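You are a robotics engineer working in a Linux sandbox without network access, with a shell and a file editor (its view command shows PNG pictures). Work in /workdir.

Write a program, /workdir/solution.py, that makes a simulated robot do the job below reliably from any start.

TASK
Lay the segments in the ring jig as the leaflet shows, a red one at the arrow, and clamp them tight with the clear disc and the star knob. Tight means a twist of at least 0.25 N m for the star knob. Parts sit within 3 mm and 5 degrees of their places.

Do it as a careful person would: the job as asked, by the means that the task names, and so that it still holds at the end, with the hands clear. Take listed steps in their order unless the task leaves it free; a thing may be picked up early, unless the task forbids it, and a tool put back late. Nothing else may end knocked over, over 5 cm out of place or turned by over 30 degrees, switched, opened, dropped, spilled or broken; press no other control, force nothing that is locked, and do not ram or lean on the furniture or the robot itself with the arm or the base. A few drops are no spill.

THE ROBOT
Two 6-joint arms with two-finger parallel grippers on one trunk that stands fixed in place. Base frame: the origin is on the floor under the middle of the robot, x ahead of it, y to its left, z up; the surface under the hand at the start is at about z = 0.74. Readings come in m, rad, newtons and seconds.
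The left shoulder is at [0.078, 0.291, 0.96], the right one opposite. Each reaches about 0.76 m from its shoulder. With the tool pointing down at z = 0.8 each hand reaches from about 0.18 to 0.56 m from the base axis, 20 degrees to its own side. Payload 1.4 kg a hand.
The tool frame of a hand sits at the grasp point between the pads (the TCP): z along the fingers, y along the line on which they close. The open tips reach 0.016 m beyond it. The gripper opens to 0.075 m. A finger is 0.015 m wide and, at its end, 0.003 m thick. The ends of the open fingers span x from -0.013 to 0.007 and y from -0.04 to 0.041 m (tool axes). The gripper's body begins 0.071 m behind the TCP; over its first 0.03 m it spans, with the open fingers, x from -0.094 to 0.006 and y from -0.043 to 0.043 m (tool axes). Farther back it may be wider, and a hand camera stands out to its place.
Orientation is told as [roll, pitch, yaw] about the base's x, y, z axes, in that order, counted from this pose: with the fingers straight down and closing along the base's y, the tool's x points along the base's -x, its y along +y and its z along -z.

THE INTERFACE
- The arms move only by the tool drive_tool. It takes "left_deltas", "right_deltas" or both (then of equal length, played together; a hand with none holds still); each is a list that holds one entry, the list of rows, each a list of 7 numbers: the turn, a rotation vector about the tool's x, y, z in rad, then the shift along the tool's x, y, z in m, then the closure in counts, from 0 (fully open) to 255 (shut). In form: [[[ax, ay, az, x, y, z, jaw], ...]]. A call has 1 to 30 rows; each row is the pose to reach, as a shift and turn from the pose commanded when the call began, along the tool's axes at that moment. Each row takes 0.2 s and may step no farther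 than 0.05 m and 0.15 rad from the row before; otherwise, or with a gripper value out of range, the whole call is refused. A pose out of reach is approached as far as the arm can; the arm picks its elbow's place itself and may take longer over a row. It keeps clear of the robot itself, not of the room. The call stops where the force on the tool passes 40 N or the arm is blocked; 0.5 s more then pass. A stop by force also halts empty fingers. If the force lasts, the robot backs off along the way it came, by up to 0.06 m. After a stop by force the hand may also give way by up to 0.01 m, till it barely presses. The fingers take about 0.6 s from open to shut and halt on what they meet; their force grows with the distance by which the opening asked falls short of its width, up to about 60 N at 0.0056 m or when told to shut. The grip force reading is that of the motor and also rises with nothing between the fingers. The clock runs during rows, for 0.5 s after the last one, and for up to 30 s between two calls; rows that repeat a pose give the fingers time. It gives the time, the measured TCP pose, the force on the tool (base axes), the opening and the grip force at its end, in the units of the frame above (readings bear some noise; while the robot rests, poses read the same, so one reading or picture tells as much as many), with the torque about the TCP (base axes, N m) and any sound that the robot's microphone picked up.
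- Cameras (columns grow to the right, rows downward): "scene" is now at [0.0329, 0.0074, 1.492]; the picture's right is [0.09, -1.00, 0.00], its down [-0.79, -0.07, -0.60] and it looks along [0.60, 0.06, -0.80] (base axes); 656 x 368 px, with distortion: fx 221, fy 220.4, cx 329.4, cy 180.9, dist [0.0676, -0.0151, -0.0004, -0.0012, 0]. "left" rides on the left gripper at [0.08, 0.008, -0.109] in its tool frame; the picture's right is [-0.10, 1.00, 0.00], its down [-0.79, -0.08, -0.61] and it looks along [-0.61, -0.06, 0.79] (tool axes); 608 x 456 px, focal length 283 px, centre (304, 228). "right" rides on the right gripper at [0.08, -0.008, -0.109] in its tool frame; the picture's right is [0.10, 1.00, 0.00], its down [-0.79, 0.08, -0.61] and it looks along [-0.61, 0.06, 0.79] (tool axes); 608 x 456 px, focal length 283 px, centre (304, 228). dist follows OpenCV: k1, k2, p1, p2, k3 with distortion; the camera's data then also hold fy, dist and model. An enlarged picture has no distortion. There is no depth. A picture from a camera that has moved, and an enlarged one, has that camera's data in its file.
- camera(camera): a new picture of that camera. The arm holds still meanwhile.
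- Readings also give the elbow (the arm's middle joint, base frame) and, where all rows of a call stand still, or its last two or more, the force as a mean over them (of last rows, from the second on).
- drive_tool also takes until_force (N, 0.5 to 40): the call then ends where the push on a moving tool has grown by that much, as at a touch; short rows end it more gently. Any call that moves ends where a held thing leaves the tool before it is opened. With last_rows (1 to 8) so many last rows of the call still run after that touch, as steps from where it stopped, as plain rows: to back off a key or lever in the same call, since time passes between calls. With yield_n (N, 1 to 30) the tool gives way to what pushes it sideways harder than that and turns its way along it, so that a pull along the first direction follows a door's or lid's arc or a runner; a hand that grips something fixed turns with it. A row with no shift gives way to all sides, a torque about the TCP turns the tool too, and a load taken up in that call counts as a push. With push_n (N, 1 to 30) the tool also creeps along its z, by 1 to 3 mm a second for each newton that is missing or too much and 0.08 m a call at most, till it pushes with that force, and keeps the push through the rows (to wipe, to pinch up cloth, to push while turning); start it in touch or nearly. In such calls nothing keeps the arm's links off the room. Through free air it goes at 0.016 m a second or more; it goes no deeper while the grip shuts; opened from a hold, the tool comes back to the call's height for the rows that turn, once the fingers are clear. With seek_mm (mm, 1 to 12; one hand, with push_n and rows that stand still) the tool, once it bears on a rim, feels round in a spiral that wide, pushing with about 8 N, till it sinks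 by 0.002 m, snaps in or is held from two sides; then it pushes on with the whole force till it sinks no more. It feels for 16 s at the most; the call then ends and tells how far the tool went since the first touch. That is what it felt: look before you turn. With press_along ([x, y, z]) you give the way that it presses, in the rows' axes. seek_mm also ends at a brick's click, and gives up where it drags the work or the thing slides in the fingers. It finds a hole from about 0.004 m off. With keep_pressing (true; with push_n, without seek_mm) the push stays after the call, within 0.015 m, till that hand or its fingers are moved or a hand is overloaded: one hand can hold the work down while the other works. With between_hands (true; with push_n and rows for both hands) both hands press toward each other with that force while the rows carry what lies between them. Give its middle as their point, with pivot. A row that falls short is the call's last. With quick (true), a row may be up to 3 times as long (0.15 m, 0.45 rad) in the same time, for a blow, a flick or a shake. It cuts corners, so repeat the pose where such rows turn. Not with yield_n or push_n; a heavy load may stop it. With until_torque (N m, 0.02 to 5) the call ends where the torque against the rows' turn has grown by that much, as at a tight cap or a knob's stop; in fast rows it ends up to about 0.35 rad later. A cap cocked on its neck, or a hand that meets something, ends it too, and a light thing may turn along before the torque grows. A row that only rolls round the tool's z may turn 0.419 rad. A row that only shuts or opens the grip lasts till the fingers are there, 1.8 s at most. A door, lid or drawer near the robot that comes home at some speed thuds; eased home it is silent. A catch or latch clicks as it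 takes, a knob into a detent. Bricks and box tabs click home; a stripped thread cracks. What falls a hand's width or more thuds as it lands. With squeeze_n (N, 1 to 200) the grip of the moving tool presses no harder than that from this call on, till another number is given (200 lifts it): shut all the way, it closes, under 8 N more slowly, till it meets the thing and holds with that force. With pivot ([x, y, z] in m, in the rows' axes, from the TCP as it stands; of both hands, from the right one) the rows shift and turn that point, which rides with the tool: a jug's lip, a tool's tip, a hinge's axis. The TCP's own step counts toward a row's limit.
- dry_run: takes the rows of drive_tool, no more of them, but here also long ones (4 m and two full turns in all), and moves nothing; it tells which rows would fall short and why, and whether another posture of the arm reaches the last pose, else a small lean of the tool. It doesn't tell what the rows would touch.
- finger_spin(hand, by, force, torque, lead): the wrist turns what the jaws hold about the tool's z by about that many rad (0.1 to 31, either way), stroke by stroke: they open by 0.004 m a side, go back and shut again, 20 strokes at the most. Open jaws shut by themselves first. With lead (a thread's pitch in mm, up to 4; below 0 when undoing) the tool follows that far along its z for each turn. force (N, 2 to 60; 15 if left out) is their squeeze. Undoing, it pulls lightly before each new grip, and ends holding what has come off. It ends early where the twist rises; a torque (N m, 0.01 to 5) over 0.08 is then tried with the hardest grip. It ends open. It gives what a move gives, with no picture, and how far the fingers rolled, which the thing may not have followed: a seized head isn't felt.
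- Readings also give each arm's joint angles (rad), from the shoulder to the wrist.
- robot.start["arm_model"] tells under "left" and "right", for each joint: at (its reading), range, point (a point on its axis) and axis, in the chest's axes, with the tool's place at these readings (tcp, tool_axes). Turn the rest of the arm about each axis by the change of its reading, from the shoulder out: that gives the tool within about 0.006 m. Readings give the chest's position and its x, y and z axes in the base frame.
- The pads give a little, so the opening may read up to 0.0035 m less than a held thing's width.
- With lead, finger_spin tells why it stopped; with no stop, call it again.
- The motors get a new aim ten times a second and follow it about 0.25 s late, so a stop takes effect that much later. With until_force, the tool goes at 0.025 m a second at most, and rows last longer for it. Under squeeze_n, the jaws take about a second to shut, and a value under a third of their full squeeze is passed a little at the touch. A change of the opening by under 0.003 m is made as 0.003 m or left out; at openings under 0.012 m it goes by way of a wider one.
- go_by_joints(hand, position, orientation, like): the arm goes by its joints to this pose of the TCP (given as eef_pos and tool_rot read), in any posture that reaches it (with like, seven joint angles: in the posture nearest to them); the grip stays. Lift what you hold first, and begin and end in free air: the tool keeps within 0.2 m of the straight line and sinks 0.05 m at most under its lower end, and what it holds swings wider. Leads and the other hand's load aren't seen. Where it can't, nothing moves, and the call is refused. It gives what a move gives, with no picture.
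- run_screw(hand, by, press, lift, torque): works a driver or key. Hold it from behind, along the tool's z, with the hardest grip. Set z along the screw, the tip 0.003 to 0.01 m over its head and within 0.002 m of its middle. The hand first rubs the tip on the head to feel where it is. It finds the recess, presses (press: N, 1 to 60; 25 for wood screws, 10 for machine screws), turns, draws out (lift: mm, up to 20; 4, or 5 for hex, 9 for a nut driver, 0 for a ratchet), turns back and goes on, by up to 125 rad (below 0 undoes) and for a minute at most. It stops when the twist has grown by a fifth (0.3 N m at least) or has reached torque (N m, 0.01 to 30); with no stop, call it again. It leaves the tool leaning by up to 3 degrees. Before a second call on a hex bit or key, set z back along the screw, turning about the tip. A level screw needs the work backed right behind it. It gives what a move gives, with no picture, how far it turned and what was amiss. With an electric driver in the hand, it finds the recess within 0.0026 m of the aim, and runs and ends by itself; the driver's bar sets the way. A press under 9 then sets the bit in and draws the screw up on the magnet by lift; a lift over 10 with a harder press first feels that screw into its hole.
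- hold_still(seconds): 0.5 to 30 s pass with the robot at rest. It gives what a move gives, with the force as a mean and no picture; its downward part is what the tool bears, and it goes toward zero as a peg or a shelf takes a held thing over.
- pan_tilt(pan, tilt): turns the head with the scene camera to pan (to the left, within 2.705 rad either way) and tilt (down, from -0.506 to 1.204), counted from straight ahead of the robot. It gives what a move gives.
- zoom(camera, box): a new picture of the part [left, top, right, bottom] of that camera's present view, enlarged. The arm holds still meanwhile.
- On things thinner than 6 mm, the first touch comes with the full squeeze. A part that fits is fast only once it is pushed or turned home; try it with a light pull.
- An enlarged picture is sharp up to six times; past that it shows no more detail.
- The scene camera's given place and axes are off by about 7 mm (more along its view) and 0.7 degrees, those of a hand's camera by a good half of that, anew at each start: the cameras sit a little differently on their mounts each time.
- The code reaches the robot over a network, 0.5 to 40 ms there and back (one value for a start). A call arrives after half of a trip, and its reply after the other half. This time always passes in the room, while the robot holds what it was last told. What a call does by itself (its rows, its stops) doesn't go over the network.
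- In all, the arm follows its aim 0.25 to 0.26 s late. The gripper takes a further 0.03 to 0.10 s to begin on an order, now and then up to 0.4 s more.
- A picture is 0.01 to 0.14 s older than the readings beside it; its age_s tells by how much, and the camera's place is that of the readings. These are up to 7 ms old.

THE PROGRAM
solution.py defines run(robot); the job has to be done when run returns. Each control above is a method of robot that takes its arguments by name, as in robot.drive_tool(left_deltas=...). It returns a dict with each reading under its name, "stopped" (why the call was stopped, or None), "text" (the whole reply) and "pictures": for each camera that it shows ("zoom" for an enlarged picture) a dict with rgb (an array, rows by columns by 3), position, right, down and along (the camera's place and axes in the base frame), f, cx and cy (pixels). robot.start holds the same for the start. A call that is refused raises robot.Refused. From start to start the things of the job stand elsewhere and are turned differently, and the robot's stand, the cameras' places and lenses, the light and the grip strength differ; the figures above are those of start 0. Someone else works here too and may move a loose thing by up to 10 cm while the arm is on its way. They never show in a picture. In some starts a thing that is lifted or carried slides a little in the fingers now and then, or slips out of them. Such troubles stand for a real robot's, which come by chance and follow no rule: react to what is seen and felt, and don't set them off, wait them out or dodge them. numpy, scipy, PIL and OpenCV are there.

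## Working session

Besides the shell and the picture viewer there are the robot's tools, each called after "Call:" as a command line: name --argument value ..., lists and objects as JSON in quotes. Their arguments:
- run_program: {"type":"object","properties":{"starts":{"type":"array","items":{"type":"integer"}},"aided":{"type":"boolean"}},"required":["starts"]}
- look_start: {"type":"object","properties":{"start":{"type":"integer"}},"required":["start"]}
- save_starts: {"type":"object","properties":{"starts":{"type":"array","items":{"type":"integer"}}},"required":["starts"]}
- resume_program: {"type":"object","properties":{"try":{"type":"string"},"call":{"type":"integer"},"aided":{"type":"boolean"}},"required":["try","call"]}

Start 0 reads:
t: 0.0
left_eef_pos: [0.2965, 0.152, 0.9968]
left_tool_rot: [-0.016, 0.002, -0.002]
left_ft_force: [-0.1, 0.8, 0.5]
left_wrist_torque: [0.01, -0.05, -0.01]
left_grip_width: 0.075
left_gripper_force: 0.1
left_joint angles: [0.478, 0.166, 0.0, 1.578, 1.391, 1.557, 0.476]
left_elbow: [0.117, 0.2709, 1.22]
right_eef_pos: [0.3128, -0.113, 0.9723]
right_tool_rot: [0.016, 0.001, 0.007]
right_ft_force: [0.7, -0.3, 0.7]
right_wrist_torque: [0.02, 0.02, 0.0]
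right_grip_width: 0.075
right_gripper_force: 0.0
right_joint angles: [0.559, 0.297, 0.0, 1.513, 1.325, 1.557, 0.55]
right_elbow: [0.1419, -0.249, 1.2119]
chest position: [0.0001, 0.0001, 0.9601]
chest axes: [[1.0, -0.0004, 0.0], [0.0004, 1.0, 0.0], [0.0, 0.0, 1.0]]
head pan, tilt: [0.094, 0.922]
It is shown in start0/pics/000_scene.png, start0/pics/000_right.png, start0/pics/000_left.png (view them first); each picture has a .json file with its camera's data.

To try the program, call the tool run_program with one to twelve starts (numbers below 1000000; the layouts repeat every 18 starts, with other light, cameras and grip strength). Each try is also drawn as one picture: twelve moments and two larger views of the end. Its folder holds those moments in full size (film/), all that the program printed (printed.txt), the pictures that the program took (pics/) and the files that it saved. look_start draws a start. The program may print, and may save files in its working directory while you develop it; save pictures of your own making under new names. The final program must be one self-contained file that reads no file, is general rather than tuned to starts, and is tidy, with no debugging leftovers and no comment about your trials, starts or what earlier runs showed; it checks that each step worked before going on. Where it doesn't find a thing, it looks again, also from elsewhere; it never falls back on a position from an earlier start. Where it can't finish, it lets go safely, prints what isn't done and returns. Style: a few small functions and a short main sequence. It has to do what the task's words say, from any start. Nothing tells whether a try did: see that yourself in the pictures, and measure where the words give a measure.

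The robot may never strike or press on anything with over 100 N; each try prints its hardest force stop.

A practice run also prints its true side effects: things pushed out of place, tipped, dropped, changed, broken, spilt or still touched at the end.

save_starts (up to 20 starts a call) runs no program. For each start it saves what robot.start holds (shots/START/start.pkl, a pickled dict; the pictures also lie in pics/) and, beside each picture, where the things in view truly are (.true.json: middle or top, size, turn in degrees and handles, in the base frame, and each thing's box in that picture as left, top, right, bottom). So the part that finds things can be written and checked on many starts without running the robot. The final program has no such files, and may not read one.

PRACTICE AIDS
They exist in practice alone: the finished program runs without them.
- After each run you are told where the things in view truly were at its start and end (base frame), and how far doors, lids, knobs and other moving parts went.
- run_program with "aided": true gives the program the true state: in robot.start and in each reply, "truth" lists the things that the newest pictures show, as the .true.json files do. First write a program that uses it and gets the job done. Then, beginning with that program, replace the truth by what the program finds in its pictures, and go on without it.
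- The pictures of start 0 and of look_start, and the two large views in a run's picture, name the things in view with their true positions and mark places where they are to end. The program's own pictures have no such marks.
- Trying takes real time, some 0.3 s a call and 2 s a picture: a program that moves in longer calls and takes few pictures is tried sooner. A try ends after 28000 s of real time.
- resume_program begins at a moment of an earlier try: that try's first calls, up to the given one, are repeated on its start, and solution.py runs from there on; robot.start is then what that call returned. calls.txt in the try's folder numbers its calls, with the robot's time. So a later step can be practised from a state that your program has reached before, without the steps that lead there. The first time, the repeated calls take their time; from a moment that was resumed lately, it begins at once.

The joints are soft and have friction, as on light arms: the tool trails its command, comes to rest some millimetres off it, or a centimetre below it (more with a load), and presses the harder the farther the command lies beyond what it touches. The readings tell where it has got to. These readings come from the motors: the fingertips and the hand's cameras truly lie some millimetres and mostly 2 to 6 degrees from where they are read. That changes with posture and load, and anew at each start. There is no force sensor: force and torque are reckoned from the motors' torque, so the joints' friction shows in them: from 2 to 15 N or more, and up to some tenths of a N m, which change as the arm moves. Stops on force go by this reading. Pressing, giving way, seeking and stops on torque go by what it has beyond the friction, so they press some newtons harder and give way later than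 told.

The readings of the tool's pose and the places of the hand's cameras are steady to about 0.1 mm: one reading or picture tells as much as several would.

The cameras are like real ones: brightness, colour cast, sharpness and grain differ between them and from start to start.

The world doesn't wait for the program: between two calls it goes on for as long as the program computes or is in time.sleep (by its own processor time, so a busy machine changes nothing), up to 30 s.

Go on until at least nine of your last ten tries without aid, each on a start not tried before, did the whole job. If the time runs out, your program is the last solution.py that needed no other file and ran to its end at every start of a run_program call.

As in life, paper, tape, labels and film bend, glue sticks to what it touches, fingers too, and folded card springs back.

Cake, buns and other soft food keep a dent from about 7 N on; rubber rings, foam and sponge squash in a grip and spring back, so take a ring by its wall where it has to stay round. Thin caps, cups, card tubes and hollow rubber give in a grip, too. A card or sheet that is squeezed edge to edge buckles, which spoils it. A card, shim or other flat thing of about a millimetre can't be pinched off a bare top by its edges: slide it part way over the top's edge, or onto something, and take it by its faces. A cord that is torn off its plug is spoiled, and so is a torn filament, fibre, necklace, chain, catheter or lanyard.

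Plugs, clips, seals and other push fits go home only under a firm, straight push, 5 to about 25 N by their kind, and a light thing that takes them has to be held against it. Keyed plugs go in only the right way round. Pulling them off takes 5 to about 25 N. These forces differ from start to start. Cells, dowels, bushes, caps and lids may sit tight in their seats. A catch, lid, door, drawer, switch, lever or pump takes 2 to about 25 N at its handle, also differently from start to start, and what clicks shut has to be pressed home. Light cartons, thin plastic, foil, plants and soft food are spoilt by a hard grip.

```bash
cd /workdir; ls -laR . | head -50; cat start0/pics/*.json; nproc; free -g
```

```text
.:
total 16
drwxr-xr-x  4 agent agent 4096 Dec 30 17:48 .
drwxr-xr-x 22 root  root  4096 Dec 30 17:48 ..
drwxr-xr-x  2 agent agent 4096 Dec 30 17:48 pics
drwxr-xr-x  3 agent agent 4096 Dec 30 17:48 start0

./pics:
total 8
drwxr-xr-x 2 agent agent 4096 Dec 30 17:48 .
drwxr-xr-x 4 agent agent 4096 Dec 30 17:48 ..

./start0:
total 12
drwxr-xr-x 3 agent agent 4096 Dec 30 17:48 .
drwxr-xr-x 4 agent agent 4096 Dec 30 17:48 ..
drwxr-xr-x 2 agent agent 4096 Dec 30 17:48 pics

./start0/pics:
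total 1028
drwxr-xr-x 2 agent agent   4096 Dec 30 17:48 .
drwxr-xr-x 3 agent agent   4096 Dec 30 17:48 ..
-rw-r--r-- 1 agent agent    200 Jan  1  1970 000_left.json
-rw-r--r-- 1 agent agent 337687 Jan  1  1970 000_left.png
-rw-r--r-- 1 agent agent    197 Jan  1  1970 000_right.json
-rw-r--r-- 1 agent agent 388653 Jan  1  1970 000_right.png
-rw-r--r-- 1 agent agent    276 Jan  1  1970 000_scene.json
-rw-r--r-- 1 agent agent 299257 Jan  1  1970 000_scene.png
{"position": [0.2162, 0.1618, 1.1064], "right": [0.0984, 0.9951, -0.0164], "down": [0.7876, -0.0677, 0.6124], "along": [0.6082, -0.0732, -0.7904], "f": 282.7, "cx": 304.0, "cy": 228.0, "age_s": 0.044}{"position": [0.2319, -0.1226, 1.081], "right": [-0.1054, 0.9943, 0.0147], "down": [0.7874, 0.0744, 0.612], "along": [0.6074, 0.0761, -0.7907], "f": 282.7, "cx": 304.0, "cy": 228.0, "age_s": 0.042}{"position": [0.0329, 0.0074, 1.492], "right": [0.0937, -0.9956, 0.0], "down": [-0.7928, -0.0746, -0.6049], "along": [0.6023, 0.0567, -0.7963], "f": 221.0, "cx": 329.4, "cy": 180.9, "fy": 220.4, "dist": [0.0676, -0.0151, -0.0004, -0.0012, 0], "model": "radial", "age_s": 0.04}2
               total        used        free      shared  buff/cache   available
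Mem:               3           0           3           0           0           3
Swap:              0           0           0
```

View /workdir/start0/pics/000_scene.png

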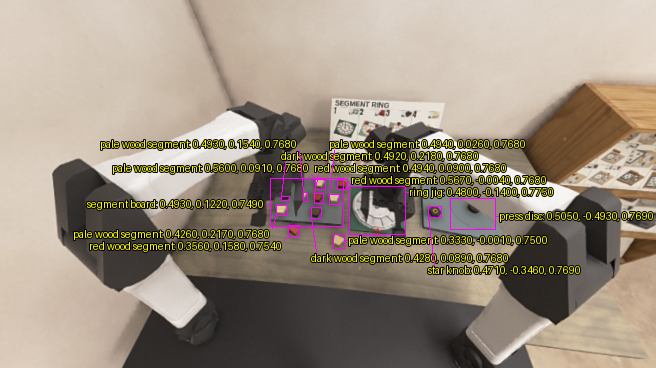

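View /workdir/start0/pics/000_right.png

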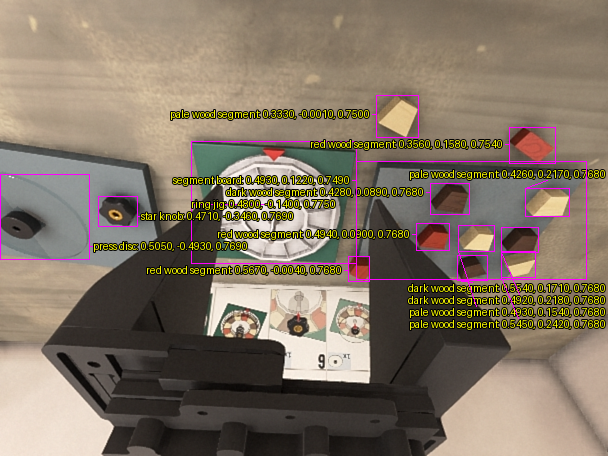

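View /workdir/start0/pics/000_left.png

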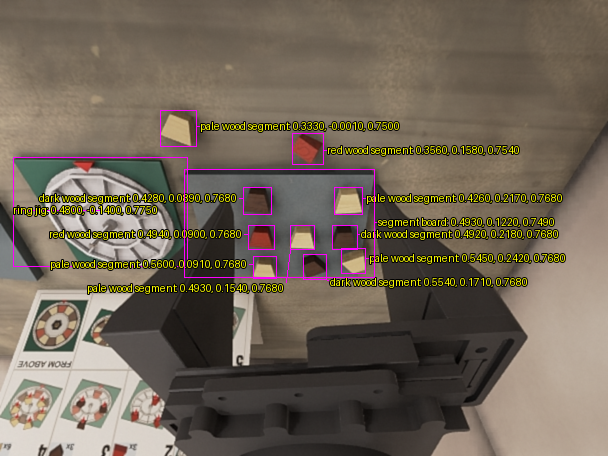

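Call:
save_starts --starts '[0,1,2,3,4,5,6,7,8,9,10,11,12,13,14,15,16,17]'

```text
shots/0: start.pkl, pics/000_scene.true.json, pics/000_right.true.json, pics/000_left.true.json
shots/1: start.pkl, pics/000_scene.true.json, pics/000_right.true.json, pics/000_left.true.json
shots/2: start.pkl, pics/000_scene.true.json, pics/000_right.true.json, pics/000_left.true.json
shots/3: start.pkl, pics/000_scene.true.json, pics/000_right.true.json, pics/000_left.true.json
shots/4: start.pkl, pics/000_scene.true.json, pics/000_right.true.json, pics/000_left.true.json
shots/5: start.pkl, pics/000_scene.true.json, pics/000_right.true.json, pics/000_left.true.json
shots/6: start.pkl, pics/000_scene.true.json, pics/000_right.true.json, pics/000_left.true.json
shots/7: start.pkl, pics/000_scene.true.json, pics/000_right.true.json, pics/000_left.true.json
shots/8: start.pkl, pics/000_scene.true.json, pics/000_right.true.json, pics/000_left.true.json
shots/9: start.pkl, pics/000_scene.true.json, pics/000_right.true.json, pics/000_left.true.json
shots/10: start.pkl, pics/000_scene.true.json, pics/000_right.true.json, pics/000_left.true.json
shots/11: start.pkl, pics/000_scene.true.json, pics/000_right.true.json, pics/000_left.true.json
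shots/12: start.pkl, pics/000_scene.true.json, pics/000_right.true.json, pics/000_left.true.json
shots/13: start.pkl, pics/000_scene.true.json, pics/000_right.true.json, pics/000_left.true.json
shots/14: start.pkl, pics/000_scene.true.json, pics/000_right.true.json, pics/000_left.true.json
shots/15: start.pkl, pics/000_scene.true.json, pics/000_right.true.json, pics/000_left.true.json
shots/16: start.pkl, pics/000_scene.true.json, pics/000_right.true.json, pics/000_left.true.json
shots/17: start.pkl, pics/000_scene.true.json, pics/000_right.true.json, pics/000_left.true.json
```

Call:
look_start --start 1

```text
t: 0.0
left_eef_pos: [0.2568, 0.0926, 1.0095]
left_tool_rot: [-0.016, -0.002, -0.005]
left_ft_force: [0.6, 0.1, -0.4]
left_wrist_torque: [-0.02, -0.03, 0.0]
left_grip_width: 0.075
left_gripper_force: 0.0
left_joint angles: [0.707, 0.169, 0.0, 1.524, 1.436, 1.56, 0.702]
left_elbow: [0.1088, 0.2581, 1.22]
right_eef_pos: [0.2754, -0.1894, 1.0295]
right_tool_rot: [0.016, -0.007, -0.003]
right_ft_force: [-0.6, 0.0, 0.0]
right_wrist_torque: [-0.01, 0.0, 0.0]
right_grip_width: 0.075
right_gripper_force: 0.1
right_joint angles: [0.396, 0.042, 0.0, 1.585, 1.503, 1.559, 0.4]
right_elbow: [0.0879, -0.2879, 1.224]
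chest position: [0.0, 0.0001, 0.9601]
chest axes: [[1.0, -0.0004, 0.0], [0.0004, 1.0, 0.0], [0.0, 0.0, 1.0]]
head pan, tilt: [-0.23, 1.007]
pictures: runs/002_start1/pics/000_scene.png, runs/002_start1/pics/000_right.png, runs/002_start1/pics/000_left.png
```

```bash
cd /workdir; cat shots/0/pics/000_scene.true.json; echo; python3 -c "
import pickle
d=pickle.load(open('shots/0/start.pkl','rb'))
for k,v in d.items():
    if k=='pictures':
        for c,p in v.items(): print(c,{a:(b if a!='rgb' else b.shape) for a,b in p.items()})
    else: print(k,':',v)
"; python3 -V; pip list 2>/dev/null
```

```text
{"time_s": 0.0, "things": [{"name": "ring jig", "centre": [0.48, -0.14, 0.775], "size": [0.2, 0.2, 0.071], "yaw": -90.0, "tilt": 0, "foot_top_z": [0.74, 0.811], "box": [349, 186, 405, 234]}, {"name": "red wood segment", "centre": [0.494, 0.09, 0.768], "size": [0.038, 0.03, 0.02], "yaw": -95.0, "tilt": 0, "foot_top_z": [0.758, 0.778], "box": [314, 193, 323, 203]}, {"name": "pale wood segment", "centre": [0.426, 0.217, 0.768], "size": [0.038, 0.03, 0.02], "yaw": -85.0, "tilt": 0, "foot_top_z": [0.758, 0.778], "box": [276, 205, 287, 215]}, {"name": "dark wood segment", "centre": [0.554, 0.171, 0.768], "size": [0.038, 0.03, 0.02], "yaw": -62.0, "tilt": 0, "foot_top_z": [0.758, 0.778]}, {"name": "pale wood segment", "centre": [0.333, -0.001, 0.75], "size": [0.038, 0.03, 0.02], "yaw": -112.0, "tilt": 0, "foot_top_z": [0.74, 0.76], "box": [333, 234, 344, 248]}, {"name": "red wood segment", "centre": [0.356, 0.158, 0.754], "size": [0.038, 0.03, 0.02], "yaw": -115.0, "tilt": 90, "foot_top_z": [0.732, 0.776], "box": [288, 225, 299, 236]}, {"name": "pale wood segment", "centre": [0.56, 0.091, 0.768], "size": [0.038, 0.03, 0.02], "yaw": -95.0, "tilt": 0, "foot_top_z": [0.758, 0.778],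 "box": [315, 179, 325, 189]}, {"name": "dark wood segment", "centre": [0.492, 0.218, 0.768], "size": [0.038, 0.03, 0.02], "yaw": -85.0, "tilt": 0, "foot_top_z": [0.758, 0.778], "box": [281, 196, 289, 200]}, {"name": "pale wood segment", "centre": [0.494, 0.026, 0.768], "size": [0.038, 0.03, 0.02], "yaw": -89.0, "tilt": 0, "foot_top_z": [0.758, 0.778], "box": [329, 194, 339, 204]}, {"name": "red wood segment", "centre": [0.567, -0.004, 0.768], "size": [0.038, 0.03, 0.02], "yaw": -15.0, "tilt": 0, "foot_top_z": [0.758, 0.778], "box": [337, 179, 347, 189]}, {"name": "pale wood segment", "centre": [0.493, 0.154, 0.768], "size": [0.038, 0.03, 0.02], "yaw": -92.0, "tilt": 0, "foot_top_z": [0.758, 0.778], "box": [303, 192, 307, 201]}, {"name": "dark wood segment", "centre": [0.428, 0.089, 0.768], "size": [0.038, 0.03, 0.02], "yaw": -95.0, "tilt": 0, "foot_top_z": [0.758, 0.778], "box": [311, 207, 321, 218]}, {"name": "pale wood segment", "centre": [0.545, 0.242, 0.768], "size": [0.038, 0.03, 0.02], "yaw": 117.0, "tilt": 0, "foot_top_z": [0.758, 0.778]}, {"name": "press disc", "centre": [0.505, -0.493, 0.769], "size": [0.156, 0.156, 0.022], "yaw": 1.0, "tilt": 0, "foot_top_z": [0.758, 0.78], "box": [450, 198, 495, 229]}, {"name": "star knob", "centre": [0.471, -0.346, 0.769], "size": [0.042, 0.042, 0.023], "yaw": -97.0, "tilt": 0, "foot_top_z": [0.758, 0.781], "box": [428, 206, 441, 217]}, {"name": "segment board", "centre": [0.493, 0.122, 0.749], "size": [0.26, 0.2, 0.018], "yaw": -89.0, "tilt": 0, "foot_top_z": [0.74, 0.758], "box": [270, 178, 343, 226]}]}
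stopped : None
text : t: 0.0
left_eef_pos: [0.2965, 0.152, 0.9968]
left_tool_rot: [-0.016, 0.002, -0.002]
left_ft_force: [-0.1, 0.8, 0.5]
left_wrist_torque: [0.01, -0.05, -0.01]
left_grip_width: 0.075
left_gripper_force: 0.1
left_joint angles: [0.478, 0.166, 0.0, 1.578, 1.391, 1.557, 0.476]
left_elbow: [0.117, 0.2709, 1.22]
right_eef_pos: [0.3128, -0.113, 0.9723]
right_tool_rot: [0.016, 0.001, 0.007]
right_ft_force: [0.7, -0.3, 0.7]
right_wrist_torque: [0.02, 0.02, 0.0]
right_grip_width: 0.075
right_gripper_force: 0.0
right_joint angles: [0.559, 0.297, 0.0, 1.513, 1.325, 1.557, 0.55]
right_elbow: [0.1419, -0.249, 1.2119]
chest position: [0.0001, 0.0001, 0.9601]
chest axes: [[1.0, -0.0004, 0.0], [0.0004, 1.0, 0.0], [0.0, 0.0, 1.0]]
head pan, tilt: [0.094, 0.922]
t : 0.0
left_eef_pos : [0.2965, 0.152, 0.9968]
left_tool_rot : [-0.016, 0.002, -0.002]
left_ft_force : [-0.1, 0.8, 0.5]
left_wrist_torque : [0.01, -0.05, -0.01]
left_grip_width : 0.075
left_gripper_force : 0.1
left_joint angles : [0.478, 0.166, 0.0, 1.578, 1.391, 1.557, 0.476]
left_elbow : [0.117, 0.2709, 1.22]
right_eef_pos : [0.3128, -0.113, 0.9723]
right_tool_rot : [0.016, 0.001, 0.007]
right_ft_force : [0.7, -0.3, 0.7]
right_wrist_torque : [0.02, 0.02, 0.0]
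right_grip_width : 0.075
right_gripper_force : 0.0
right_joint angles : [0.559, 0.297, 0.0, 1.513, 1.325, 1.557, 0.55]
right_elbow : [0.1419, -0.249, 1.2119]
chest position : [0.0001, 0.0001, 0.9601]
chest axes : [[1.0, -0.0004, 0.0], [0.0004, 1.0, 0.0], [0.0, 0.0, 1.0]]
head pan, tilt : [0.094, 0.922]
scene {'position': array([0.0329, 0.0074, 1.492 ]), 'right': array([ 0.0937, -0.9956,  0.    ]), 'down': array([-0.7928, -0.0746, -0.6049]), 'along': array([ 0.6023,  0.0567, -0.7963]), 'f': 221.0, 'cx': 329.4, 'cy': 180.9, 'fy': 220.4, 'dist': array([ 0.0676, -0.0151, -0.0004, -0.0012,  0.    ]), 'model': 'radial', 'age_s': 0.04, 'rgb': (368, 656, 3)}
right {'position': array([ 0.2319, -0.1226,  1.081 ]), 'right': array([-0.1054,  0.9943,  0.0147]), 'down': array([0.7874, 0.0744, 0.612 ]), 'along': array([ 0.6074,  0.0761, -0.7907]), 'f': 282.7, 'cx': 304.0, 'cy': 228.0, 'age_s': 0.042, 'rgb': (456, 608, 3)}
left {'position': array([0.2162, 0.1618, 1.1064]), 'right': array([ 0.0984,  0.9951, -0.0164]), 'down': array([ 0.7876, -0.0677,  0.6124]), 'along': array([ 0.6082, -0.0732, -0.7904]), 'f': 282.7, 'cx': 304.0, 'cy': 228.0, 'age_s': 0.044, 'rgb': (456, 608, 3)}
arm_model : {'left': {'at': [0.4777, 0.1665, 0.00017, 1.57813, 1.3905, 1.55596, 0.47665], 'range': [[-2.58309, 3.01942], [-1.53589, 2.05949], [0.0, 0.0], [0.03491, 3.05433], [-1.53589, 1.53589], [0.03491, 3.10669], [-2.05949, 2.05949]], 'point': [[0.06, 0.3, -0.0409], [0.0777, 0.2908, 0.0], [0.0777, 0.2908, 0.0], [0.1166, 0.2707, 0.2603], [0.3401, 0.1549, 0.2771], [0.3756, 0.1366, 0.2033], [0.3405, 0.1542, 0.1678]], 'axis': [[0.0, 0.0, -1.0], [0.4597, 0.8881, 0.0], [0.0, 0.0, 0.0], [0.4597, 0.8881, 0.0], [0.4597, 0.8881, 0.0], [0.888, -0.4597, 0.0065], [0.001, 0.0161, 0.9999]], 'slides': [False, False, False, False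, False, False, False], 'tcp': [0.2964, 0.1521, 0.0368], 'tool_axes': [[-1.0, 0.0012, 0.001], [0.0012, 0.9999, -0.0161], [-0.001, -0.0161, -0.9999]]}, 'right': {'at': [0.55763, 0.29671, 0.0, 1.51355, 1.3247, 1.55718, 0.55048], 'range': [[-2.58309, 3.01942], [-1.53589, 2.05949], [0.0, 0.0], [0.03491, 3.05433], [-1.53589, 1.53589], [0.03491, 3.10669], [-2.05949, 2.05949]], 'point': [[0.06, -0.3, -0.0409], [0.077, -0.2894, 0.0], [0.077, -0.2894, 0.0], [0.1424, -0.2486, 0.2525], [0.3565, -0.1151, 0.2527], [0.3904, -0.0939, 0.1789], [0.3568, -0.1143, 0.1434]], 'axis': [[0.0, 0.0, 1.0], [-0.5292, 0.8485, 0.0], [0.0, 0.0, 0.0], [-0.5292, 0.8485, 0.0], [-0.5292, 0.8485, 0.0], [-0.8485, -0.5292, -0.0067], [-0.0015, 0.015, -0.9999]], 'slides': [False, False, False, False, False, False, False], 'tcp': [0.3127, -0.1127, 0.0124], 'tool_axes': [[-1.0, -0.0072, 0.0014], [-0.0071, 0.9999, 0.015], [-0.0015, 0.015, -0.9999]]}}
Python 3.13.15
```

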